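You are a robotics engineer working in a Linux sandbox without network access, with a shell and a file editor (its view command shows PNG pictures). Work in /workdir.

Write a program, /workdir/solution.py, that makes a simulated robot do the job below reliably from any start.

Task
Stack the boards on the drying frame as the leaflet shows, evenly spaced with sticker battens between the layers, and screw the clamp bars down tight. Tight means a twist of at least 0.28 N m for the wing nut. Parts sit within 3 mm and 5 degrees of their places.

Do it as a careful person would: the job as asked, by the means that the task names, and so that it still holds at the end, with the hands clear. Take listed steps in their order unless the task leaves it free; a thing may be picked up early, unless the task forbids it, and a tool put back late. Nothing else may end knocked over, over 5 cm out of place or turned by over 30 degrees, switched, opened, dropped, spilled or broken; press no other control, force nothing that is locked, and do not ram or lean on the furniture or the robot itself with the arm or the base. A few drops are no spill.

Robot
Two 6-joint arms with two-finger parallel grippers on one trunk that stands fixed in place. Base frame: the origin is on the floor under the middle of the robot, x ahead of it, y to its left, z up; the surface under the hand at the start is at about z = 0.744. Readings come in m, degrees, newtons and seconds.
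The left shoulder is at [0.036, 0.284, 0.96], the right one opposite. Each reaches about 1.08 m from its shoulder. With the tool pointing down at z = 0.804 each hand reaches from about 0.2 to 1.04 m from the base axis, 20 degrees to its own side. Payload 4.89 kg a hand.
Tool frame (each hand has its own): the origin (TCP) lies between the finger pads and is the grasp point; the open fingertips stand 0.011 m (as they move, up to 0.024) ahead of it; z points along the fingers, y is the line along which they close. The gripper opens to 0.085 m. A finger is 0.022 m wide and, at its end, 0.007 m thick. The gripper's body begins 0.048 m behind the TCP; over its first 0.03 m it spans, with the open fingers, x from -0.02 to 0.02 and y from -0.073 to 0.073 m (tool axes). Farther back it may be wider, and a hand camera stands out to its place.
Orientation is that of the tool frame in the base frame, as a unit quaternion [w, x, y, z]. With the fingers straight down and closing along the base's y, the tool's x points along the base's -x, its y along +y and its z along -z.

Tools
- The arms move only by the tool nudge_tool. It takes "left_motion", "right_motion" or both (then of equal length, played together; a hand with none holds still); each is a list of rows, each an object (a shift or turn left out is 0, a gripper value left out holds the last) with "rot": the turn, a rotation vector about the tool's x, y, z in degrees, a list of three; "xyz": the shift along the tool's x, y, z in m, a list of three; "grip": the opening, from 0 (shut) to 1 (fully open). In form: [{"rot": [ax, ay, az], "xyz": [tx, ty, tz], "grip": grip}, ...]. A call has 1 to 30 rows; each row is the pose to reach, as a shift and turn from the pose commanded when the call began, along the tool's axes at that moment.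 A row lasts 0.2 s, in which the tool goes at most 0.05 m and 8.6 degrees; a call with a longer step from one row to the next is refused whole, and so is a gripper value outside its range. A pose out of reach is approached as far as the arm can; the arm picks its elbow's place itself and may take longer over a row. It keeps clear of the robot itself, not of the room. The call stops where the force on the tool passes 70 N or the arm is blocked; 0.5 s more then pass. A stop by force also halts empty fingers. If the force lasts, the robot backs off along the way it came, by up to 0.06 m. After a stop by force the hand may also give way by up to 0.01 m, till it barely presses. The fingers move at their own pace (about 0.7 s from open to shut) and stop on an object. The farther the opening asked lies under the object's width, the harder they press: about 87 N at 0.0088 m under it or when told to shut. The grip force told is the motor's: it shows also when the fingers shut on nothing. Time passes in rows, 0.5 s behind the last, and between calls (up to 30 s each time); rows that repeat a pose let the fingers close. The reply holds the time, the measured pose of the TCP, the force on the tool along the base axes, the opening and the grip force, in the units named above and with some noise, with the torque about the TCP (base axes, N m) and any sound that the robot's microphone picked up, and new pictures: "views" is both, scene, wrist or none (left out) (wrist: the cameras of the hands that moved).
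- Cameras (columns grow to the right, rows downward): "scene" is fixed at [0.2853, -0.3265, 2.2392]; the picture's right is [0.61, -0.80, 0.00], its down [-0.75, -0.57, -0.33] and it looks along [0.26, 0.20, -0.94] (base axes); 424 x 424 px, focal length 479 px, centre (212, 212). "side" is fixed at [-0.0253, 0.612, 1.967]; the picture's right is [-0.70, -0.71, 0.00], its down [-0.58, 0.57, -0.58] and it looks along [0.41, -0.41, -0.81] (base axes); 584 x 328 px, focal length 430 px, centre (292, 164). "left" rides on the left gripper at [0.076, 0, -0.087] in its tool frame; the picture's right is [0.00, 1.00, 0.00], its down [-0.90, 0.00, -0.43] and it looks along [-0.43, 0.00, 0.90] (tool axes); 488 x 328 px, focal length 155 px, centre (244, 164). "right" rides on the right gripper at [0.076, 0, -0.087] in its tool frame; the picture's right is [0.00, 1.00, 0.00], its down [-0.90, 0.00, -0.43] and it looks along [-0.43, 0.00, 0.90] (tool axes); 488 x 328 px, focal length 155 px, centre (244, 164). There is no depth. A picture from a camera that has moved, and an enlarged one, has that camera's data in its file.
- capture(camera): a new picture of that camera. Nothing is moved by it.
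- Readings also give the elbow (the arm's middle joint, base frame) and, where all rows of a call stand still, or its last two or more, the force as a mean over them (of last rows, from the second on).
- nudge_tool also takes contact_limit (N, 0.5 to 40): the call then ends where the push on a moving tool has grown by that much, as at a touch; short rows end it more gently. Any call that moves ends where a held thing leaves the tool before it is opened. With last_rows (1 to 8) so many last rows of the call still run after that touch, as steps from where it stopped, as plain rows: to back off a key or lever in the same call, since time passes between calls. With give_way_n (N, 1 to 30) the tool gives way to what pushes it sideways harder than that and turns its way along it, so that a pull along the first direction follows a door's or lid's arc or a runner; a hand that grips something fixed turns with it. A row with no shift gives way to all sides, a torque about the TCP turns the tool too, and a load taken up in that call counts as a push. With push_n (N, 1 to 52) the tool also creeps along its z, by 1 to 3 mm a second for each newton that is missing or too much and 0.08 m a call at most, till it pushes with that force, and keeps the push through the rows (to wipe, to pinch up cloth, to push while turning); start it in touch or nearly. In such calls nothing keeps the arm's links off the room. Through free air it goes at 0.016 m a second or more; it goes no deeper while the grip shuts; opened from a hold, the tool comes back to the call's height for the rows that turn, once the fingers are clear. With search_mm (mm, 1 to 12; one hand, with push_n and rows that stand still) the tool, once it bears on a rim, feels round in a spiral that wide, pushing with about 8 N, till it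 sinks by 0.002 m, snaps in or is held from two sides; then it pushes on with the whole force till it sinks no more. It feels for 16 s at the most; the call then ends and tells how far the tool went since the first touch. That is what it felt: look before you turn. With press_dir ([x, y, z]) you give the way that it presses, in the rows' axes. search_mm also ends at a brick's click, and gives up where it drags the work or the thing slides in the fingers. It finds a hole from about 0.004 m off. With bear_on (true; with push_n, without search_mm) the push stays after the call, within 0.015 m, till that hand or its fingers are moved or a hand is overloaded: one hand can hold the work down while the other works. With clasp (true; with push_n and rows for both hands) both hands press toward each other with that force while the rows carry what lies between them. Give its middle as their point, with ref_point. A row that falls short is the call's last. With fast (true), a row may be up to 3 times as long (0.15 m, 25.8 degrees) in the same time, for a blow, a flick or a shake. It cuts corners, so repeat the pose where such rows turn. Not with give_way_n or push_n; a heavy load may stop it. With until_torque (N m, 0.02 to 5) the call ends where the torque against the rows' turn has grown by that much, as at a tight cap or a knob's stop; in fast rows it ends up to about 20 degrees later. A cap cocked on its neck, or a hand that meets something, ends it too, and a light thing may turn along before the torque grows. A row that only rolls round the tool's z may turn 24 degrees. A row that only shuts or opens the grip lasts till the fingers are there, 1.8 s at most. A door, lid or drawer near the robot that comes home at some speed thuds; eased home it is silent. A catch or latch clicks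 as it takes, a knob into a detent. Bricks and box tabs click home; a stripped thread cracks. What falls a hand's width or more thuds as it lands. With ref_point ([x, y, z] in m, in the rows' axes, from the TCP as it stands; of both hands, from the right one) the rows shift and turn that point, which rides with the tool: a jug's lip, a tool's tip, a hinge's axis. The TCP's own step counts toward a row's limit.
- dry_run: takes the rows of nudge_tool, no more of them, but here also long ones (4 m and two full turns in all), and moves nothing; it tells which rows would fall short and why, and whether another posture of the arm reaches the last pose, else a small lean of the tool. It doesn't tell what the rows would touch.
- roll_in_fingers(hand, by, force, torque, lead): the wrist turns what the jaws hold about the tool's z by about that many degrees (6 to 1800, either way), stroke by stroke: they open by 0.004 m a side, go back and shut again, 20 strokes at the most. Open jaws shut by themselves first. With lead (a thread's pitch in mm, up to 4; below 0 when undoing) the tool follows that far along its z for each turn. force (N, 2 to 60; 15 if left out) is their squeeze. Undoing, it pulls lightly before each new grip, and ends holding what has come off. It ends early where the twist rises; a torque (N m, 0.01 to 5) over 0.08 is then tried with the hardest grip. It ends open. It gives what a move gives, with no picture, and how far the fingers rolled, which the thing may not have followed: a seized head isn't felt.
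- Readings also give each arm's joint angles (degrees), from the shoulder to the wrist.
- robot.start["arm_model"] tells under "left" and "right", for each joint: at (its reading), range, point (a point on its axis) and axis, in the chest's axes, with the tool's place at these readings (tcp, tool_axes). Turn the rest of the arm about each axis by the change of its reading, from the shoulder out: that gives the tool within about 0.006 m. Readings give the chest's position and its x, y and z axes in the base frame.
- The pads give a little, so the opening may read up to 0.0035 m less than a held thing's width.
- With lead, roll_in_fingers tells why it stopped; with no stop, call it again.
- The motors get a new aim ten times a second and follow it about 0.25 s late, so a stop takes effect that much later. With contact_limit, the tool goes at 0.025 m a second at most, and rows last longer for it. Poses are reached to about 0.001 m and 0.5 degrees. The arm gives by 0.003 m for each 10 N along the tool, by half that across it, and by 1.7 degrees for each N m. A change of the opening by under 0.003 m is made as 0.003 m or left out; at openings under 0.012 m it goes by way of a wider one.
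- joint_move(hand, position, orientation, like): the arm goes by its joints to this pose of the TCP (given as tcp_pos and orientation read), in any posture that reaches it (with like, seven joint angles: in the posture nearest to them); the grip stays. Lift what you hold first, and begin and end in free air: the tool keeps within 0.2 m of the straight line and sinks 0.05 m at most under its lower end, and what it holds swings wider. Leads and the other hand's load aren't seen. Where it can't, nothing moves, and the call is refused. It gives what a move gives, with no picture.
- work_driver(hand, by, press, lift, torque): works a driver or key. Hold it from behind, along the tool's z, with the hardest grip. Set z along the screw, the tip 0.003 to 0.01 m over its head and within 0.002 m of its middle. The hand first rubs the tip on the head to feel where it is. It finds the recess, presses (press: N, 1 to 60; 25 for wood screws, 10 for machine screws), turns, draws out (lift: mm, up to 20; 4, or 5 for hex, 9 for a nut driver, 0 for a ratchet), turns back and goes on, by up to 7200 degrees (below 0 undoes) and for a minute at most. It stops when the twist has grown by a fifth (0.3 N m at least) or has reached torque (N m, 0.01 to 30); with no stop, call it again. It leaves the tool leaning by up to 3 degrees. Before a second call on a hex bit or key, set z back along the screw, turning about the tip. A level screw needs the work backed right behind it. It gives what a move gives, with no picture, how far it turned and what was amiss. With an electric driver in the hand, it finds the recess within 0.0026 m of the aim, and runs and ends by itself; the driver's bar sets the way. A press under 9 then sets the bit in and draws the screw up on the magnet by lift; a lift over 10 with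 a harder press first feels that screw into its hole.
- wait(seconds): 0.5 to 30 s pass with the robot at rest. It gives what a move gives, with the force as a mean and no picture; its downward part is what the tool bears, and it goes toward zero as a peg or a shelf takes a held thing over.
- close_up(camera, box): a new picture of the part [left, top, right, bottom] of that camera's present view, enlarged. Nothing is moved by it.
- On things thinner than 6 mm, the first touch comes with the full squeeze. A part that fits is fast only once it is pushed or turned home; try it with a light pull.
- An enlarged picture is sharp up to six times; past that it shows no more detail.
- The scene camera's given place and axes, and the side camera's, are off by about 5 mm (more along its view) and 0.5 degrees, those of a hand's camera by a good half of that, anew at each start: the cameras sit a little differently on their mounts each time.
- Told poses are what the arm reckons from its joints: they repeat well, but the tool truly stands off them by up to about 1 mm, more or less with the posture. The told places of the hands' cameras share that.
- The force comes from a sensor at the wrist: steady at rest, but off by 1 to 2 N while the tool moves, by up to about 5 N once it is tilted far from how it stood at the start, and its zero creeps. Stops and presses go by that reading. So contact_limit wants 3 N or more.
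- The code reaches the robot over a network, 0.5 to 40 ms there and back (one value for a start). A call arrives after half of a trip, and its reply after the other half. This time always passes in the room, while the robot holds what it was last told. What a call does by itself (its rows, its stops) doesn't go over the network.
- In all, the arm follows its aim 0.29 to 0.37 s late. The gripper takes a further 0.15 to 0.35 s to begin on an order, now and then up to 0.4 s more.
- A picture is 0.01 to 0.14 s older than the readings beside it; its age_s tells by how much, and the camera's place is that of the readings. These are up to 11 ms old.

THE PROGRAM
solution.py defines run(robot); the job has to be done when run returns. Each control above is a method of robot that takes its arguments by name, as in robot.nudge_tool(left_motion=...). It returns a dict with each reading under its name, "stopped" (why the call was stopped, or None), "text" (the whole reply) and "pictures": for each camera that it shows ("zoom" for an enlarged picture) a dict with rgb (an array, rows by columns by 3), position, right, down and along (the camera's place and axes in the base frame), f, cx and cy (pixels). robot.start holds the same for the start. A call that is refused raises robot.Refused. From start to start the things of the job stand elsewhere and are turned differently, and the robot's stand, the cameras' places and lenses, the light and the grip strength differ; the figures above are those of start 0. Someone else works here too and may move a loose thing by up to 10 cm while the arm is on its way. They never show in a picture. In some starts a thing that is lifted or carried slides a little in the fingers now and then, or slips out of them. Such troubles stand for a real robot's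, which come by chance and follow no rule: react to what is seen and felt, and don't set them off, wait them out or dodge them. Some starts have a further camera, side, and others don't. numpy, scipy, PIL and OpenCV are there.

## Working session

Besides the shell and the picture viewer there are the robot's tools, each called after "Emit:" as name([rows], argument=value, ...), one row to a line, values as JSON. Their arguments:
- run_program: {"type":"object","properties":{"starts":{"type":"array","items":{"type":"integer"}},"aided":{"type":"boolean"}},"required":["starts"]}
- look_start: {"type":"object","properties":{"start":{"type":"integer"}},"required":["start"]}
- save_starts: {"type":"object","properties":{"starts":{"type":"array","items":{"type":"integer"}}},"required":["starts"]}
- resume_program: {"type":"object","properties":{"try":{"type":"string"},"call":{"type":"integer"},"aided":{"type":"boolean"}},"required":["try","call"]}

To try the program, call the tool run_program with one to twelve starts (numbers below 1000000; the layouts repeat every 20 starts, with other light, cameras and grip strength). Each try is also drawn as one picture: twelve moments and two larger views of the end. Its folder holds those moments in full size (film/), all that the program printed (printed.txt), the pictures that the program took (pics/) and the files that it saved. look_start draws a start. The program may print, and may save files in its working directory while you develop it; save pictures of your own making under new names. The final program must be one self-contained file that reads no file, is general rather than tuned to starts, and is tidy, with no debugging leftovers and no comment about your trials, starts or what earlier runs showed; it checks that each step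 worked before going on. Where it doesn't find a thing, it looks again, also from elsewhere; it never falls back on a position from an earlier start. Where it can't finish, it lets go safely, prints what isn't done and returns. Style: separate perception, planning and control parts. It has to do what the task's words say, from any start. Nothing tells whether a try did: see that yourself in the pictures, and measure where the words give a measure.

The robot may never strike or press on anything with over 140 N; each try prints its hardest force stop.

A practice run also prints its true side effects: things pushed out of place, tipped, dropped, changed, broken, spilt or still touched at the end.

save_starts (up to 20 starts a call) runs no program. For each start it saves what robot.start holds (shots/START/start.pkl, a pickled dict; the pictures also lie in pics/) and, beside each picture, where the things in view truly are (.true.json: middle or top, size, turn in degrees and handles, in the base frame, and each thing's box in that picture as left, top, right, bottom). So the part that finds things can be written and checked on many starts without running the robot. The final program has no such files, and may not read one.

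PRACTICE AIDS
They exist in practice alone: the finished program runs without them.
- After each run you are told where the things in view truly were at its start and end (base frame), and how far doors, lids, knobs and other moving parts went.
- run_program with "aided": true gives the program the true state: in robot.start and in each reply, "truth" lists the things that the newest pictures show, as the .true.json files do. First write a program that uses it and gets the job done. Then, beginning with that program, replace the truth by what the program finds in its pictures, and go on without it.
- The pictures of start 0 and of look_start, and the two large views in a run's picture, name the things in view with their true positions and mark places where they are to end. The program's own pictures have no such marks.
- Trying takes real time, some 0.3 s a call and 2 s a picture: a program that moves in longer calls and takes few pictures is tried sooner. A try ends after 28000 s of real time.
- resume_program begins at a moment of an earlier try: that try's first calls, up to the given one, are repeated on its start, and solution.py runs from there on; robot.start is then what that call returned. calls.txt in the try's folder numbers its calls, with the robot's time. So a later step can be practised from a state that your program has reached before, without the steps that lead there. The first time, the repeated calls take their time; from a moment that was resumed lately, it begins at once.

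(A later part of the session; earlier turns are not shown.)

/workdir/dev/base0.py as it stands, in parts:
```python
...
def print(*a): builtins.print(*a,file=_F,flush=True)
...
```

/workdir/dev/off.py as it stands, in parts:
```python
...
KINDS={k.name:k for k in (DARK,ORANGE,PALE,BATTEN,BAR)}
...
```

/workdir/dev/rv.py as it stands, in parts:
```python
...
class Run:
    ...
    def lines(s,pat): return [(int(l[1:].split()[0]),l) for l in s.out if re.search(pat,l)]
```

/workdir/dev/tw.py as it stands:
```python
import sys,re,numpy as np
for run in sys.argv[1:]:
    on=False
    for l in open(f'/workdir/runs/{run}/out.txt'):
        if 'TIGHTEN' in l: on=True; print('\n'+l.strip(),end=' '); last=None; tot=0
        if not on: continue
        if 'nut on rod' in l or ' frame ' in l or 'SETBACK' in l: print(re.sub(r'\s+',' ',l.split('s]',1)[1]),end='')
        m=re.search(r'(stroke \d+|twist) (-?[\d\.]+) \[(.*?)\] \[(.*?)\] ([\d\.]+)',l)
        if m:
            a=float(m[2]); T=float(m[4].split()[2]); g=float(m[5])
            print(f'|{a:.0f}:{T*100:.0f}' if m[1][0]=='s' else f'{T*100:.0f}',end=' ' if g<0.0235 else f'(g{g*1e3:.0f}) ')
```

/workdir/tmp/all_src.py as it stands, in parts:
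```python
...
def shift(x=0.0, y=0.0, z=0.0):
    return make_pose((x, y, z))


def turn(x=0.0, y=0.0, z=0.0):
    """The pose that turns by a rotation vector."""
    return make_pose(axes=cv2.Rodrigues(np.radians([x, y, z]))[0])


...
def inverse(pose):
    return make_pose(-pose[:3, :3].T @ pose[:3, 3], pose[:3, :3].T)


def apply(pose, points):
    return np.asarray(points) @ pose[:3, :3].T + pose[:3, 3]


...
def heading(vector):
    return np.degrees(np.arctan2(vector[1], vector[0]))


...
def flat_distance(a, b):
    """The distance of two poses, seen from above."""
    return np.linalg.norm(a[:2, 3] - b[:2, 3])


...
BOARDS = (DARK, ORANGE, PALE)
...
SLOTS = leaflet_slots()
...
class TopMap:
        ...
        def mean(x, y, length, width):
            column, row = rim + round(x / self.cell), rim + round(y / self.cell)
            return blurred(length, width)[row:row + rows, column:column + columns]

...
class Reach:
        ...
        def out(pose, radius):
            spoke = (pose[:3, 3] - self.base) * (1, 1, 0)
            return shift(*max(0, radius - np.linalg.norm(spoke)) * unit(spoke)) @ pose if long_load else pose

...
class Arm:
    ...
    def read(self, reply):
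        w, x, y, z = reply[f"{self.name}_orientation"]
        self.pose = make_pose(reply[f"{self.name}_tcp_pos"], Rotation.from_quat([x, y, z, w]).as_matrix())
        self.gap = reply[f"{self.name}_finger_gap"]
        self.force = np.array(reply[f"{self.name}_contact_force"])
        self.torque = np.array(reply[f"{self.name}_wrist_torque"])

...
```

```bash
cd /workdir && cat > dev/te.py <<'E'
# errors of stacked parts from the truth in aided runs: before the nuts, before tightening, at the end
exec(open('/workdir/dev/rv.py').read())
def errs(T):
    f=[t for t in T if t['name']=='drying frame'][0]; F=shift(*f['centre'][:2],f['foot_top_z'][0])@turn(z=f['yaw']%180); E={}
    for t in T:
        if t['name'] in KINDS:
            p=apply(inverse(F),t['centre']); j=min(range(15),key=lambda j:np.linalg.norm(SLOTS[j].middle-p)); E[j]=(p-SLOTS[j].middle)*1e3
    return F,E
for n in sorted(glob.glob(f'/workdir/runs/{sys.argv[1]}_*')):
    n=n.split('/')[-1]; r=Run(n); out=[]; F0=None
    for c in (r.lines('SLOT 15')[0][0],r.lines('TIGHTEN')[0][0],len(r.R)):
        for i in range(c-1,0,-1):
            T=r.R[i][2].get('truth') if r.R[i][0]=='close_up' else None; T=T['things'] if isinstance(T,dict) else T
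            if T and len(T)>=15 and T[0]['name']=='drying frame': break
        F,E=errs(T); F0=F if F0 is None else F0; B=[j for j in E if SLOTS[j].kind in BOARDS]; j=max(B,key=lambda j:np.linalg.norm(E[j]))
        out.append(f'F{flat_distance(F,F0)*1e3:.1f}/{heading(F[:,0])-heading(F0[:,0]):.0f} s{j}{np.round(E[j],1)} mean{np.round(np.mean([E[j] for j in B],0)[:2],1)}')
    print(n[-3:],' | '.join(out))
E
python3 dev/te.py '03[58]'; dev/L 038_start347 143 160 170
```

```text
321 F0.0/0 s10[ 1.  -0.1  0. ] mean[0.2 0.1] | F2.0/0 s10[-0.1 -1.   0. ] mean[ 0.1 -0. ] | F3.2/-2 s6[-0.6  1.2 -0. ] mean[-0.5  0.3]
322 F0.0/0 s1[ 0.9  1.  -0. ] mean[ 0.1 -0.3] | F0.0/0 s1[ 0.9  1.  -0. ] mean[0.1 0.1] | F0.0/0 s1[ 1.9  1.  -1. ] mean[ 0.3 -0.1]
324 F0.0/0 s0[-0.3  1.   0. ] mean[0.2 0.2] | F1.0/-1 s2[ 1.2 -0.1  0. ] mean[-0.1 -0.1] | F1.4/-3 s7[ 1.4 -0.6 -0. ] mean[0.5 0. ]
326 F0.0/0 s7[-0.6 -1.2 -0. ] mean[-0.1 -0.3] | F0.0/-1 s7[ 0.5 -1.2 -0. ] mean[ 0.  -0.6] | F1.0/-1 s12[ 0.5 -1.2  0. ] mean[-0.1  0.2]
329 F0.0/0 s1[0.8 1.1 0. ] mean[-0.   0.3] | F1.0/0 s1[0.8 1.1 0. ] mean[ 0.  -0.1] | F1.0/-1 s11[-0.3  1.1 -1. ] mean[-0.   0.3]
331 F0.0/0 s11[-1.4  0.1  0. ] mean[-0.1 -0.2] | F0.0/0 s10[-0.1  1.   0. ] mean[-0.1 -0. ] | F1.0/0 s12[-1.6 -0.4 -1. ] mean[-0.1 -0.3]
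332 F0.0/0 s5[-1.1  0.8 -0. ] mean[-0.3  0.5] | F1.0/0 s6[-0.8  0.6 -0. ] mean[-0.3 -0.2] | F1.4/0 s11[ 1.2  1.  -1. ] mean[0.4 0.4]
[143 264s] inspect sticker batten [ 0.504 -0.3513 0.7313] -> [ 0.5047 -0.3505 0.7313] 77.2 0.52 True
[146 264s] grasp 0.87 right [-0.025 0. 0.0271] [-0. 0. -1.] 0.031 room 0.0019 roll -89
[148 269s] still there 1.0 1.0 [-0.5 0.6 0.2]mm [-0.03 -0.08 0.04]deg
[149 272s] ~ stopped in row 11 (right hand): touch
[150 273s] ~ stopped in row 3 (right hand): touch
[150 273s] SETBACK the fingers met something beside the sticker batten [ 0.5004 -0.3754 0.7677]
[150 273s] SLOT 3 sticker batten
[153 278s] inspect sticker batten [ 0.5047 -0.3505 0.7313] -> [ 0.5499 -0.4027 0.7313] 77.2 0.46 False
[155 281s] inspect sticker batten [ 0.5499 -0.4027 0.7313] -> [ 0.5499 -0.403 0.7313] 77.2 0.52 True
[157 281s] grasp 0.01 right [-0.025 -0. 0.0271] [-0. 0. -1.] 0.038 room 0.003 roll -94
[159 286s] still there 1.0 1.0 [-0.2 0.7 0.2]mm [-0.06 -0.03 0.08]degTraceback (most recent call last):
  File "/workdir/dev/te.py", line 11, in <module>
    for c in (r.lines('SLOT 15')[0][0],r.lines('TIGHTEN')[0][0],len(r.R)):
                                       ~~~~~~~~~~~~~~~~~~^^^
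IndexError: list index out of range
```

```bash
cd /workdir && python3 dev/te.py '038'; python3 dev/tw.py 038 2>&1 | tail -12 | cut -c1-220
```

```text
306 F0.0/0 s2[-1.6 -1.3  0. ] mean[-0.3 -0.4] | F1.4/-1 s11[-1.4  0.1  0. ] mean[-0.2 -0.5] | F2.2/-2 s2[-1.4 -1.5  0. ] mean[-0.4  0.4]
318 F0.0/0 s2[1.3 1.1 0. ] mean[ 0.1 -0. ] | F1.0/0 s6[-1.8  0.2 -0. ] mean[-0.6  0.2] | F1.0/0 s6[-2.2 -0.7 -0. ] mean[-0.6  0.4]
338 F0.0/0 s0[ 0.9 -0.4  0. ] mean[ 0.2 -0.2] | F0.0/0 s0[1.3 0.6 0. ] mean[0.6 0.3] | F1.0/-1 s6[-2.3 -1.1 -0. ] mean[-0.1 -0.8]
341 F0.0/0 s11[ 1.4 -0.8  0. ] mean[ 0.3 -0.6] | F1.0/-1 s2[ 1.4 -2.4  0. ] mean[ 0.  -0.8] | F2.8/-3 s2[ 0.6 -2.1  0. ] mean[-0.3 -0.9]
347 F0.0/0 s1[1. 1. 0.] mean[-0.1 -0.1] | F0.0/0 s1[1. 1. 0.] mean[0.  0.3] | F1.0/-1 s10[ 1.  1. -1.] mean[0.1 0.1]
349 F0.0/0 s12[-0.9  0.9  0. ] mean[-0.1  0.2] | F0.0/0 s12[-0.9  0.9  0. ] mean[-0.1  0.2] | F1.0/-1 s11[-1.2 -1.  -1. ] mean[-0.3 -0.8]
351 F0.0/0 s1[-1.4  0.1  0. ] mean[-0.8  0. ] | F1.0/1 s11[ 0.7 -0.8  0. ] mean[-0.3 -0.1] | F1.0/0 s6[-1.5  1.1 -1. ] mean[-0.9  0.4]
353 F0.0/0 s5[-1. -0. -0.] mean[-0.2  0.3] | F1.0/0 s10[-1.  1.  0.] mean[-0.5  0.2] | F2.0/-1 s12[-0.7 -0.1 -1. ] mean[-0.1  0.3]
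Traceback (most recent call last):
  File "/workdir/dev/tw.py", line 4, in <module>
    for l in open(f'/workdir/runs/{run}/out.txt'):
             ~~~~^^^^^^^^^^^^^^^^^^^^^^^^^^^^^^^^
FileNotFoundError: [Errno 2] No such file or directory: '/workdir/runs/038/out.txt'
```

```bash
cd /workdir && ls src dev && wc -l src/* && cat dev/final.sh && grep -n -i "leaflet" src/*.py | head -60
```

```text
dev:
L
S
base0.py
base1.py
build.sh
calls.py
col.py
cr.py
debug.py
drift.py
e1.py
e2.py
e3.py
e4.py
e5.py
e6.py
e7.py
ed.py
final.sh
inject.py
lc.py
lev.py
m1.py
m2.py
m3.py
m4.py
m5.py
meas.py
mk_fallen.py
mk_nutset.py
mont.py
nd.py
nh.py
np.py
off.py
pd.py
pic.py
r1.py
r2.py
r3.py
r4.py
replay.py
resume.py
rv.py
s20.py
t1.py
t10.py
t11.py
t12.py
t13.py
t14.py
t15.py
t16.py
t17.py
t18.py
t19.py
t2.py
t20.py
t21.py
t22.py
t2b.py
t3.py
t4.py
t5.py
t6.py
t7.py
t8.py
t9.py
td.py
te.py
tp.py
tw.py
zs.py

src:
a_head.py
b_geom.py
c_models.py
d_see.py
e_find.py
f_plan.py
g_control.py
h_scout.py
i_job.py
    18 src/a_head.py
   161 src/b_geom.py
   265 src/c_models.py
   199 src/d_see.py
   372 src/e_find.py
   400 src/f_plan.py
   305 src/g_control.py
   344 src/h_scout.py
   337 src/i_job.py
  2401 total
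#!/bin/bash
# final.sh [out] : the clean build
cd /workdir; out=${1:-solution.py}
cat src/*.py | grep -v '^ *log(' | python3 -c "
import sys,re
sys.stdout.write(re.sub(r'\n{4,}','\n\n\n',sys.stdin.read()))" > $out
python3 -m py_compile $out; awk 'length>120 {print FILENAME": "FNR": "length": "$0}' $out; python3 -m pyflakes $out 2>&1 | head; grep -n "log(\|delta(" $out | grep -v np.log; wc -l $out
src/c_models.py:162:LEAFLET = Shape([block(span(0.42), (-0.002, 0), (0, 0.297), turn(x=31))], spacing=0.01)  # it faces along its y
src/c_models.py:178:def leaflet_slots():
src/c_models.py:179:    """The parts in the leaflet's order, posed in the frame's axes."""
src/c_models.py:190:SLOTS = leaflet_slots()
src/c_models.py:206:        self.fixtures = []  # what else stands on the table: the leaflet
src/e_find.py:100:def find_leaflet(view, area, table):
src/e_find.py:101:    """Finds the leaflet, which roughly faces the robot, by its blank margin."""
src/e_find.py:103:        points = spots[:, None] + apply(turn(z=yaw), middle + scale * (LEAFLET.points[::5] - middle))
src/e_find.py:107:        edges = LEAFLET.edges_seen_from(apply(inverse(body.pose), view.eye))
src/e_find.py:108:        return view.shows(body.points[edges]).sum() > 0.4 * len(LEAFLET.points)
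src/e_find.py:111:    middle, fits = LEAFLET.corners.mean(0), []
src/e_find.py:117:        fits.append(refit(view, Body(LEAFLET, shift(*best) @ turn(z=yaw)), freedom_of(0.005, 0.004, 1.5, 0.3)))
src/h_scout.py:44:        self.locate_leaflet()
src/h_scout.py:53:    def locate_leaflet(self):
src/h_scout.py:54:        """Looks for the leaflet with the scene camera, and if need be with the hands' cameras."""
src/h_scout.py:61:            fit = find_leaflet(view, area_round(bench.frame.position, 0.45), bench.table)
src/h_scout.py:62:            log("leaflet", camera.name, fit and (round(fit.support, 2), delta(bench.frame.pose, fit.body.pose)))
src/h_scout.py:66:        print("The leaflet was not seen near the frame.")
```

```bash
cd /workdir && cat src/a_head.py src/c_models.py src/i_job.py
```

```text
"""Build the drying stack: boards, sticker battens, clamp bars and wing nuts.

The file has five parts: geometry and models, perception, planning, control, and the job itself.
Lengths are in metres and angles in degrees; a pose is a 4 x 4 matrix.
"""
import copy
import itertools
from collections import Counter
from dataclasses import dataclass
from functools import lru_cache

import cv2
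import numpy as np
from scipy import ndimage
from scipy.linalg import block_diag
from scipy.spatial.distance import cdist
from scipy.spatial.transform import Rotation



# ======================================================================================
# Models
# ======================================================================================

ROD_X, ROD_Y, ROD_TOP = 0.110, 0.105, 0.160  # in the frame's axes: x along the boards, z from the table
RODS = [(x, y) for x in (-ROD_X, ROD_X) for y in (-ROD_Y, ROD_Y)]
STRIP_Y, STRIP_WIDTH, STRIP_TOP = 0.080, 0.040, 0.010
BEARER_TOP = 0.046
BOARD_PITCH = 0.062
BOSS_RADIUS, BOSS_HEIGHT, WING_THICKNESS = 0.0091, 0.011, 0.0032
WING = np.array([(7.4, 2.5), (11.1, 2.5), (21.1, 11.8), (21.1, 18.9), (18.3, 21.7), (12.2, 20.8), (6.2, 11)]) / 1000
UPRIGHT, ON_SIDE, WINGS_DOWN = 0, 90, 125  # the tilts at which a nut comes to rest
THREAD_PITCH = 0.00125
HIGH_ON_ROD = 0.003  # a nut so far over its bar has not been run down
STACK_GIVE = 0.001  # how far the stack sinks under the nuts
FULL_GAP = 0.085
ROUGH_TABLE_HEIGHT = 0.744


@dataclass(frozen=True, eq=False)
class Kind:
    """A sort of part. Its origin is the middle of its underside; its length runs along x, its width along y."""
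    name: str
    length: float
    width: float
    height: float
    shape: Shape
    wood: str = ""


@dataclass(eq=False)
class Body:
    shape: Shape
    pose: np.ndarray
    kind: Kind = None

    @property
    def position(self):
        return self.pose[:3, 3]

    @property
    def middle(self):
        return apply(self.pose, (0, 0, self.kind.height / 2))

    @property
    def corners(self):
        return apply(self.pose, self.shape.corners)

    @property
    def bottom(self):
        return self.corners[:, 2].min()

    @property
    def top(self):
        return self.corners[:, 2].max()

    @property
    def points(self):
        return apply(self.pose, self.shape.points)

    def carried_by(self, pose):
        """This body, given in the axes of something that has that pose."""
        return self.at(pose @ self.pose)

    def at(self, pose):
        return Body(self.shape, pose, self.kind)

    def clearance(self, points):
        return self.shape.clearance(apply(inverse(self.pose), points))

    def hides(self, points, eye, margin):
        back = inverse(self.pose)
        return self.shape.hides(apply(back, points), apply(back, eye), margin)


def part(kind, pose):
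    return Body(kind.shape, pose, kind)


def centred(kind, pose):
    """The part that has its middle at a pose."""
    return part(kind, pose @ shift(z=-kind.height / 2))


def upper_face(timber):
    """The pose of the middle of that long face which is turned up most, its width, and the depth of wood under it."""
    kind = timber.kind
    quarters = max(range(4), key=lambda count: (timber.pose @ turn(x=90 * count))[2, 2])
    width, depth = (kind.height, kind.width) if quarters % 2 else (kind.width, kind.height)
    return timber.pose @ shift(z=kind.height / 2) @ turn(x=90 * quarters) @ shift(z=depth / 2), width, depth


def face_grid(body, grown, height, rows):
    """Points in rows along a piece of timber, whose outline is grown or shrunk first."""
    x, y = np.meshgrid(np.linspace(*span(body.kind.length + 2 * grown), 30),
                       np.linspace(*span(body.kind.width + 2 * grown), rows))
    return apply(body.pose, np.c_[x.ravel(), y.ravel(), np.full(x.size, height)])


def overlap(a, b):
    """Whether two parts claim the same room."""
    return (b.clearance(face_grid(a, -0.004, a.kind.height / 2, 3)) < 0).mean() > 0.1


def room_between(a, b, enough=0.03):
    """The clearance of two bodies, or `enough` if it is more."""
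    room = enough
    for one, other in ((a, b), (b, a)):
        points, corners = one.points, other.corners
        points = points[((points > corners.min(0) - enough) & (points < corners.max(0) + enough)).all(1)]
        if len(points):
            room = min(room, other.clearance(points).min())
    return room


def timber_kind(name, wood, length, width, height, holes=()):
    rims = [edge for x in holes for edge in hole_rim(0.005, (x, 0), height, UP) + hole_rim(0.005, (x, 0), 0, -UP)]
    return Kind(name, length, width, height, Shape([block(span(length), span(width), (0, height))], rims), wood)


def nut_kind():
    wings = [Prism(WING, *span(WING_THICKNESS), turn(z=side) @ turn(x=90)) for side in (-90, 90)]
    rims = hole_rim(0.0042, (0, 0), BOSS_HEIGHT, UP) + hole_rim(0.0042, (0, 0), 0, -UP)
    shape = Shape([cylinder(BOSS_RADIUS, (0, BOSS_HEIGHT))] + wings, rims, spacing=0.004)
    return Kind("wing nut", 2 * BOSS_RADIUS, 2 * WING[:, 0].max(), WING[:, 1].max(), shape)


def frame_shape():
    prisms = [block(span(0.30), span(STRIP_WIDTH, y), (0, STRIP_TOP)) for y in (-STRIP_Y, STRIP_Y)]
    prisms += [block(span(0.04, x), span(0.25), (STRIP_TOP, BEARER_TOP)) for x in (-ROD_X, ROD_X)]
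    for rod in RODS:
        prisms += [cylinder(0.004, (BEARER_TOP, ROD_TOP - 0.002), rod, count=12),
                   cylinder(0.003, (ROD_TOP - 0.002, ROD_TOP), rod, count=12)]
    return Shape(prisms)


def fingertip(gap):
    """How far the fingertips stand ahead of the TCP at an opening."""
    return np.sqrt(0.0572 ** 2 - (gap / 2 - 0.005) ** 2) - 0.0327


@lru_cache(maxsize=64)
def jaws_shape(gap):
    tip, pad = fingertip(gap), gap / 2
    finger = [(pad, tip - 0.045), (pad + 0.033, tip - 0.045), (pad + 0.013, tip - 0.005), (pad, tip - 0.005)]
    links = [(0.005, -0.082), (0.069, -0.082), (pad + 0.033, tip - 0.045), (pad, tip - 0.045)]
    prisms = [block(span(0.04), span(0.05), (-0.082, -0.05))]
    for side in (turn(z=-90) @ turn(x=90), turn(z=90) @ turn(x=90)):
        prisms += [block((pad, pad + 0.008), (tip - 0.038, tip), span(0.022), side),
                   Prism(finger, -0.009, 0.009, side), Prism(links, -0.02, 0.02, side)]
    return Shape(prisms, spacing=0.008)


DARK, ORANGE, PALE = (timber_kind(f"{wood} board", wood, 0.30, 0.042, 0.018) for wood in ("dark", "orange", "pale"))
BATTEN = timber_kind("sticker batten", "pale", 0.25, 0.024, 0.014, holes=(-ROD_Y, ROD_Y))
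BAR = timber_kind("clamp bar", "dark", 0.25, 0.032, 0.022, holes=(-ROD_Y, ROD_Y))
BOARDS = (DARK, ORANGE, PALE)
NUT = nut_kind()
FRAME = frame_shape()
LEAFLET = Shape([block(span(0.42), (-0.002, 0), (0, 0.297), turn(x=31))], spacing=0.01)  # it faces along its y
ROD_TIP = Shape([cylinder(0.004, (-0.008, -0.0025)), cylinder(0.003, (-0.0001, 0))], spacing=0.002)
HOUSING = Shape([block((-0.054, 0.038), span(0.076), (-0.15, -0.084)),  # the gripper's motor and the hand camera
                 block((0.066, 0.099), span(0.028), (-0.125, -0.085))], spacing=0.008)


def resting_nut(spot, yaw, tilt, floor, roll=0.0):
    """A nut on a level floor, with its middle over a spot and its wings tilted toward the yaw."""
    nut = centred(NUT, shift(*spot[:2]) @ turn(z=yaw) @ turn(y=tilt) @ turn(z=roll))
    return nut.carried_by(shift(z=floor - nut.bottom))


def lies_on_one_wing(body):
    return body.kind is NUT and abs(body.pose[2, 2]) < 0.2 and abs(body.pose[2, 1]) > 0.12


def leaflet_slots():
    """The parts in the leaflet's order, posed in the frame's axes."""
    slots, height = [], BEARER_TOP
    for kind in (DARK, BATTEN, ORANGE, BATTEN, PALE, BAR):
        if kind in BOARDS:
            slots += [part(kind, shift(0, y, height)) for y in (0, BOARD_PITCH, -BOARD_PITCH)]
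        else:
            slots += [part(kind, shift(x, 0, height) @ turn(z=90)) for x in (-ROD_X, ROD_X)]
        height += kind.height
    return slots + [part(NUT, shift(*rod, height)) for rod in RODS]


SLOTS = leaflet_slots()


@lru_cache(maxsize=4)
def stack_shape(slots):
    """The frame with the timber in those slots, as one rigid thing."""
    return Shape(FRAME.prisms + [block(span(slot.kind.length), span(slot.kind.width), (0, slot.kind.height), slot.pose)
                                 for slot in slots if slot.kind is not NUT])


class Bench:
    """What is known of the work: the frame, the part in each filled slot (in the frame's axes), the loose parts."""

    def __init__(self):
        self.frame, self.table = None, ROUGH_TABLE_HEIGHT
        self.filled, self.loose = {}, []
        self.fixtures = []  # what else stands on the table: the leaflet
        self.strays = []  # parts that fell or lie out of place, each where it was last seen
        self.outline = None  # round the piece of the table that has been seen to bear things
        self.misses = []  # the tool poses of picks that failed
        self.vacated = []  # the poses that parts were picked from

    @property
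    def stack(self):
        return [self.frame] + [body.carried_by(self.frame.pose) for body in self.filled.values()]

    @property
    def open_slots(self):
        return [slot for slot in SLOTS if slot not in self.filled]

    @property
    def ceiling(self):
        return self.table + ROD_TOP + 0.03

    def target(self, slot):
        return slot.carried_by(self.frame.pose)

    def slot_for(self, body):
        """The next open slot; but within its layer, the one that the part lies in, or at least no other part does."""
        def hindrance(slot):
            target = self.target(slot)
            return any(overlap(target, other) for other in self.strays if other is not body), not overlap(target, body)

        return min((slot for slot in self.open_slots if slot.position[2] == self.open_slots[0].position[2]),
                   key=hindrance)

    def neighbours(self, body, distance=0.45):
        return self.stack + [other for other in self.loose + self.strays + self.fixtures
                             if other is not body and flat_distance(other.pose, body.pose) < distance]

    def forget(self, body):
        self.loose = [other for other in self.loose if other is not body]
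        self.strays = [other for other in self.strays if other is not body]

    def note_moved(self, body):
        """Notes a part that the hand has left at a place where it has not been seen yet."""
        (self.loose if body.kind is NUT else self.strays).append(body)

    def suspect_missing(self, pose):
        """Takes timber that is unaccounted for to lie near a pose."""
        known, wanted = ([body.kind for body in bodies] for bodies in (self.stack + self.loose + self.strays, SLOTS))
        self.strays += [part(kind, shift(*pose[:2, 3], self.table) @ turn(z=heading(pose[:, 0])))
                        for kind in BOARDS + (BATTEN, BAR) if known.count(kind) < wanted.count(kind)]

    def stands_high(self, slot):
        return self.filled[slot].position[2] > slot.position[2] + HIGH_ON_ROD

    def is_screwed_on(self, nut):
        return any(flat_distance(nut.pose, self.target(slot).pose) < 0.02 for slot in self.filled if slot.kind is NUT)

    def misses_on(self, body):
        return sum(body.clearance(apply(pose, [(0, 0, 0.015)]))[0] < 0.01 for pose in self.misses)

    def margin_of(self, points):
        """How far some points stay inside the outline."""
        return min(cv2.pointPolygonTest(self.outline, point[:2].tolist(), True) for point in points)


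# ======================================================================================
# The job
# ======================================================================================

TRIES = 12
FIRST_LIFT = 0.004
TIGHTENING = (SEATED_TWIST, TIGHT_TWIST, TIGHT_TWIST)  # all nuts get each in turn, so that the bars come down evenly


class GiveUp(Exception):
    """A step failed again and again."""


class Job:
    def __init__(self, robot):
        self.robot = robot
        self.bench = Bench()
        self.rig = Rig(robot, self.bench)
        self.scout = Scout(robot, self.bench, self.rig)
        self.planner = Planner(self.bench, self.rig)
        self.twists_due = {slot: TIGHTENING for slot in SLOTS if slot.kind is NUT}

    def work(self):
        self.persist(self.scout.survey)
        for _ in range(4 * len(SLOTS)):
            if not self.bench.open_slots and not any(self.twists_due.values()):
                return self.persist(lambda: self.scout.audit(self.rig.working, final=True))
            self.persist(self.advance)
        raise GiveUp("parts do not stay in their places")

    def persist(self, step, *arguments):
        for _ in range(TRIES):
            try:
                if self.rig.working.load:
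                    self.put_down(self.rig.working)
                return step(*arguments)
            except (Setback, self.robot.Refused) as setback:
                reason = str(setback)
                print("Setback:", reason)
                log("SETBACK", reason, self.rig.working.pose[:3, 3])
                if isinstance(setback, Dropped):
                    self.bench.strays.append(setback.body)
                    log("DROPPED", setback.body.position)
        raise GiveUp(reason)

    def advance(self):
        """Fills the next slot, or else tightens the next pair of nuts."""
        if not self.bench.open_slots:
            due = {slot: len(twists) for slot, twists in self.twists_due.items() if twists}
            return self.tighten(max(due, key=lambda slot: (self.bench.stands_high(slot), due[slot])))
        for _ in range(6):
            arm = self.fetch()
            if arm is None:
                return None
            slot = self.bench.slot_for(arm.held)
            if self.planner.release(arm, arm.load, slot, arm.aim) is not None:
                return self.screw_on(arm, slot) if slot.kind is NUT else self.place(arm, slot)
            self.put_down(arm)  # it lay awkwardly or in the way
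        raise Setback("no part could be taken right side up")

    def fetch(self):
        """Picks up a stray, or else a part for the next slot. Returns the arm, or None if nothing is wanted."""
        bench, traced = self.bench, self.scout.trace_strays()
        if not bench.open_slots:
            return None
        slot = bench.open_slots[0]
        log("SLOT", SLOTS.index(slot), slot.kind.name)
        strays = [body for body in traced if body in bench.strays or body.kind is slot.kind]
        for body in itertools.chain(strays, self.scout.candidates(slot)):
            body = self.tip_over(body) if lies_on_one_wing(body) and body in bench.loose else body
            arm, grasp = self.planner.grasp(body, bench.slot_for(body))
            drag = self.planner.drag(body) if not grasp or bench.misses_on(body) % 3 == 2 else None
            if drag:
                self.drag_free(body, *drag)
                raise Setback(f"the {body.kind.name} was hemmed in")
            if grasp:
                self.pick(arm, body, grasp)
                return arm
        raise GiveUp(f"no {slot.kind.name} was found that the fingers can get at")

    def tip_over(self, nut):
        """Presses a nut over till the pads can get at both wing tips; returns the nut as it then lies."""
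        plan = self.planner.tipping(nut)
        if not plan:
            return nut
        arm, level, tipped = plan
        self.rig.travel(arm, raised(level, 0.03), TIPPING_GAP)
        self.scout.confirm(arm, nut)
        arm.move(raised(level, 0.01), pace=0.007)
        arm.follow(straight_path(arm.aim, level, 0.0015) + straight_path(level, tipped, 0.001), contact_limit=3)
        log("  TIPPED", delta(tipped, arm.pose), arm.force)
        arm.withdraw()
        nut = self.scout.inspect_nut(arm, nut)
        if not nut:
            raise Setback("the wing nut was lost from sight")
        return nut

    def drag_free(self, body, arm, pose, way):
        self.rig.travel(arm, raised(pose, 0.02), 0.0)
        self.bench.misses = [miss for miss in self.bench.misses if flat_distance(miss, pose) > 0.15]
        self.bench.forget(body)
        self.bench.note_moved(body.carried_by(shift(*way)))
        arm.lower_to(raised(pose, -0.006), 0.002)
        arm.follow([arm.aim] * 3 + straight_path(arm.aim, shift(*way) @ arm.aim, 0.0045), push_n=10)
        log("  dragged", arm.force, delta(pose, arm.pose))
        arm.aim = arm.pose
        arm.withdraw()

    def pick(self, arm, body, grasp):
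        self.rig.travel(arm, shift(*0.04 * grasp.way_out) @ grasp.pose, grasp.opening)
        self.bench.misses.append(grasp.pose)
        self.scout.confirm(arm, body)
        try:
            if arm.lower_to(grasp.pose, 0.0035, up=grasp.way_out) > 0.003:
                raise Setback(f"the fingers met something beside the {body.kind.name}")
            arm.take(body, grasp.width)
        except Setback:
            self.bench.suspect_missing(grasp.pose)
            raise
        self.bench.misses.pop()
        self.bench.forget(body)
        self.bench.vacated.append(body.pose)
        arm.move(raised(arm.aim, FIRST_LIFT), pace=0.002)
        self.scout.check_load(arm)

    def put_down(self, arm):
        self.lift(arm)
        rest, pose = self.planner.resting_place(arm)
        log("  put down", rest.position, pose[:3, 2], round(arm.reach.roll(pose)))
        self.rig.travel(arm, raised(pose, 0.025))
        self.scout.check_load(arm)
        pose = settling_release(arm.load, rest)
        arm.move(raised(pose, 0.012), pace=0.007)
        arm.lower_to(pose, 0.002)
        log("  down", delta(pose, arm.pose), arm.force)
        arm.let_go(release_slack(rest))
        self.bench.note_moved(rest)
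        arm.withdraw()

    def lift(self, arm):
        """Lifts a load gently out from among its neighbours, or off the rods; further if it sags."""
        for _ in range(3):
            near_stack = min(room_between(arm.held, body) for body in self.bench.stack) < 0.025
            height = self.bench.table + (ROD_TOP + 0.005 if near_stack else 0.04) - arm.held.bottom
            if height < 0.004:
                break
            arm.move(raised(arm.aim, height), pace=0.006 if near_stack else 0.012)
            self.scout.check_load(arm)

    def release_pose(self, arm, slot):
        pose = self.planner.release(arm, arm.load, slot, arm.aim)
        if pose is None:
            raise Setback(f"the {slot.kind.name} has turned in the fingers")
        return pose

    def line_up(self, arm, slot, height):
        """Holds the load at a height over its slot, going by how it sits in the fingers there."""
        for _ in range(3):
            arm.move(raised(self.release_pose(arm, slot), height), pace=0.005, contact_limit=12)
            if self.scout.check_load(arm) < 0.003:
                break
        arm.move(raised(self.release_pose(arm, slot), height - 0.003))

    def bring_over(self, arm, slot):
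        """Carries a piece of timber to just over its slot, or over the tips of its rods."""
        goal, rods = self.release_pose(arm, slot), ROD_TOP - slot.position[2]
        inward = shift(*(self.bench.frame.position - goal[:3, 3]) * (0.6, 0.6, 0))
        self.lift(arm)
        self.rig.travel(arm, arm.reach.within(inward @ raised(goal, rods + 0.06)))
        self.scout.check_load(arm)
        self.scout.locate_frame(arm)
        arm.move(raised(self.release_pose(arm, slot), rods + 0.03))
        self.line_up(arm, slot, 0.025 if slot.kind in BOARDS else rods + 0.01)

    def lower_into(self, arm, slot):
        """Lowers a piece of timber till it bears; tells whether that is in its slot."""
        goal = self.release_pose(arm, slot)
        on_rods = raised(goal, ROD_TOP - slot.position[2] - 0.01)
        if slot.kind not in BOARDS and arm.pose[2, 3] > on_rods[2, 3] and arm.lower_to(on_rods, 0.0015) > 0.003:
            log("  no entry", arm.force, arm.torque, delta(on_rods, arm.pose))
            return False
        arm.lower_to(raised(goal, 0.003), 0.005, limit=8)
        short = arm.lower_to(goal, 0.001)
        log("  seat", round(short, 4), arm.force, arm.torque, delta(goal, arm.pose))
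        return short < 0.007

    def place(self, arm, slot):
        distance, angle = offset_from(self.bench.target(slot).carried_by(shift(z=FIRST_LIFT)), arm.held)
        nearly_there = distance < (0.02 if slot.kind in BOARDS else 0.005) and angle < 5  # on its rods, not beside them
        for _ in range(3):
            if nearly_there:
                self.line_up(arm, slot, 0.007)
            else:
                self.bring_over(arm, slot)
            if self.lower_into(arm, slot):
                arm.let_go(0.0025)
                self.bench.filled[slot] = slot
                arm.withdraw()
                return self.scout.audit(arm)
        self.bench.strays.append(self.bench.target(slot))  # another piece may have fallen there
        raise Setback(f"the {slot.kind.name} does not go down into its place")

    def screw_on(self, arm, slot):
        """Starts the held nut on its rod and runs it down to just over the clamp bar."""
        if not any(self.set_on_rod(arm, slot) and self.start_thread(arm) for _ in range(6)):
            raise Setback("the wing nut does not take to its thread")
        nut, reach = arm.held, arm.load.position[2]
        axis = arm.reach.rolled(nut.position + reach * UP, arm.reach.roll(arm.pose))
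        arm.let_go(0.0055)
        try:
            arm.move(axis @ shift(z=reach - DRIVE_REACH))
            arm.turn_back(90, DRIVE_GAP)
            arm.run_down(self.angle_to(slot, nut, 0.0005), DRIVE_GAP)
        finally:
            self.leave_nut(arm, slot)

    def angle_to(self, slot, nut, height):
        """How far a nut has to be turned to get down to a height over its slot."""
        return 360 * (nut.position[2] - self.bench.target(slot).position[2] - height) / THREAD_PITCH

    def leave_nut(self, arm, slot):
        """Notes whether a nut has got down to its bar, and takes the fingers off it."""
        height = arm.pose[2, 3] - DRIVE_REACH - self.bench.target(slot).position[2]
        self.bench.filled[slot] = slot.carried_by(shift(z=height if height > HIGH_ON_ROD else -STACK_GIVE))
        arm.anchored = False
        arm.set_gap(CLEAR_GAP)
        arm.withdraw()

    def set_on_rod(self, arm, slot):
        """Lowers the held nut onto the tip of its rod; tells whether it sits square there."""
        self.lift(arm)
        self.rig.travel(arm, raised(self.release_pose(arm, slot), 0.03))
        self.scout.check_load(arm)
        if not self.scout.sight_rod(arm, slot):
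            self.rig.hover(arm, self.bench.target(slot).position, 0.2)
            self.scout.locate_frame(arm)
            return False
        goal = self.release_pose(arm, slot)
        arm.move(raised(goal, 0.012))
        for _ in range(3):
            arm.move(raised(goal, 0.003), pace=0.004)
            short = arm.lower_to(raised(goal, -0.006), 0.001, limit=4)
            log("  on rod", arm.force, delta(goal, arm.pose))
            self.scout.check_load(arm)
            log("  tilt", np.degrees(arm.held.pose[:3, 2] @ goal[:3, :2]))
            if angle_between(arm.held.pose[:3, 2], UP) < 2:
                return 0.001 < short < 0.006
            goal = shift(*-WING_TIP_HEIGHT * arm.held.pose[:2, 2]) @ goal  # its underside has swung toward the rod
        return False

    def start_thread(self, arm):
        """Turns the held nut onto its rod; tells whether it then withstands a light pull."""
        axis = (arm.load.position * (1, 1, 0)).tolist()
        crossed = arm.roll(LAST_ROLL - FIRST_ROLL, 8.4, ref_point=axis,
                           push_n=max(arm.force[2], -2) + 4, until_torque=SEATED_TWIST)
        log("  started", arm.force, arm.torque, arm.pose[:3, 3])
        if crossed:
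            arm.roll(FIRST_ROLL - 5 - arm.reach.roll(arm.pose), 8.55, ref_point=axis)
        started = arm.aim = raised(arm.aim, arm.pose[2, 3] - arm.aim[2, 3])
        arm.follow(straight_path(started, raised(started, 0.0045), 0.001))
        log("  pulled", arm.force, arm.torque, arm.pose[:3, 3])
        if arm.pose[2, 3] - started[2, 3] > 0.0017:
            return False
        arm.move(raised(started, 0.0013), pace=0.0015)
        return True

    def tighten(self, first):
        """Gives a nut and the one across the frame their next twist, while each hand steadies the frame for the other.

        A nut that was left high on its rod is only run down.
        """
        bench, only_run_down = self.bench, self.bench.stands_high(first)
        across = max(self.twists_due, key=lambda slot: flat_distance(slot.pose, first.pose))
        slots = dict(zip(self.rig.arms, sorted((first, across), key=lambda slot: bench.target(slot).position[1])))
        arms = sorted(slots, key=lambda arm: arm is not self.rig.working)
        self.rig.hover(arms[0], bench.frame.position, ROD_TOP + 0.22)
        self.scout.locate_frame(arms[0])
        try:
            nuts = [self.grip_boss(arm, slots[arm]) for arm in arms]
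            for arm, nut in zip(arms, nuts):
                twists = self.twists_due[slots[arm]]
                log("TIGHTEN", SLOTS.index(slots[arm]), arm.name, twists)
                if bench.stands_high(slots[arm]):
                    arm.run_down(self.angle_to(slots[arm], nut, 0.0005), BOSS_GAP)
                elif twists and not only_run_down:
                    arm.screw_down(self.angle_to(slots[arm], nut, -0.005), twists[0])
                    self.twists_due[slots[arm]] = twists[1:]
        finally:
            for arm in arms:
                if arm.anchored:
                    self.leave_nut(arm, slots[arm])

    def grip_boss(self, arm, slot):
        """Closes the fingers on the boss of a nut on its rod; returns the nut."""
        bench = self.bench
        self.rig.hover(arm, bench.target(slot).position, 0.16, back=arm.camera.mount[0, 3])
        nut = self.scout.nut_on_rod(arm, slot, bench.filled[slot].position[2])
        if not nut:
            bench.strays.append(bench.filled.pop(slot).carried_by(bench.frame.pose))
            self.twists_due[slot] = TIGHTENING
            raise Setback("a wing nut is not on its rod as it was left")
        roll = wrap(arm.reach.roll(nut.pose @ turn(x=180)) + 90 + 50, 180) - 50
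        pose = arm.reach.rolled(nut.position + DRIVE_REACH * UP, roll)
        self.rig.travel(arm, raised(pose, 0.025), CLEAR_GAP)
        if arm.lower_to(pose, 0.004) > 0.003:
            raise Setback("the fingers met something beside the wing nut")
        arm.anchored = True
        arm.set_gap(BOSS_GAP)
        return nut

    def leave(self):
        """Puts down what is still held and takes the hands away."""
        try:
            self.persist(self.rig.park, *self.rig.arms)
        except GiveUp as reason:
            print("The hands could not be cleared:", reason)

    def report(self):
        missing = [slot.kind.name for slot in self.bench.open_slots]
        slack = sum(len(twists) > 1 for twists in self.twists_due.values())
        if missing or slack:
            print(f"Not done. Not in place: {', '.join(missing) or 'nothing'}. Wing nuts not tight: {slack}.")
        else:
            print("The stack is built and all wing nuts are tight.")


def run(robot):
    job = Job(robot)
    try:
        job.work()
    except GiveUp as reason:
        print("Giving up:", reason)
        log("GIVEUP", reason)
    job.leave()
    job.report()
```

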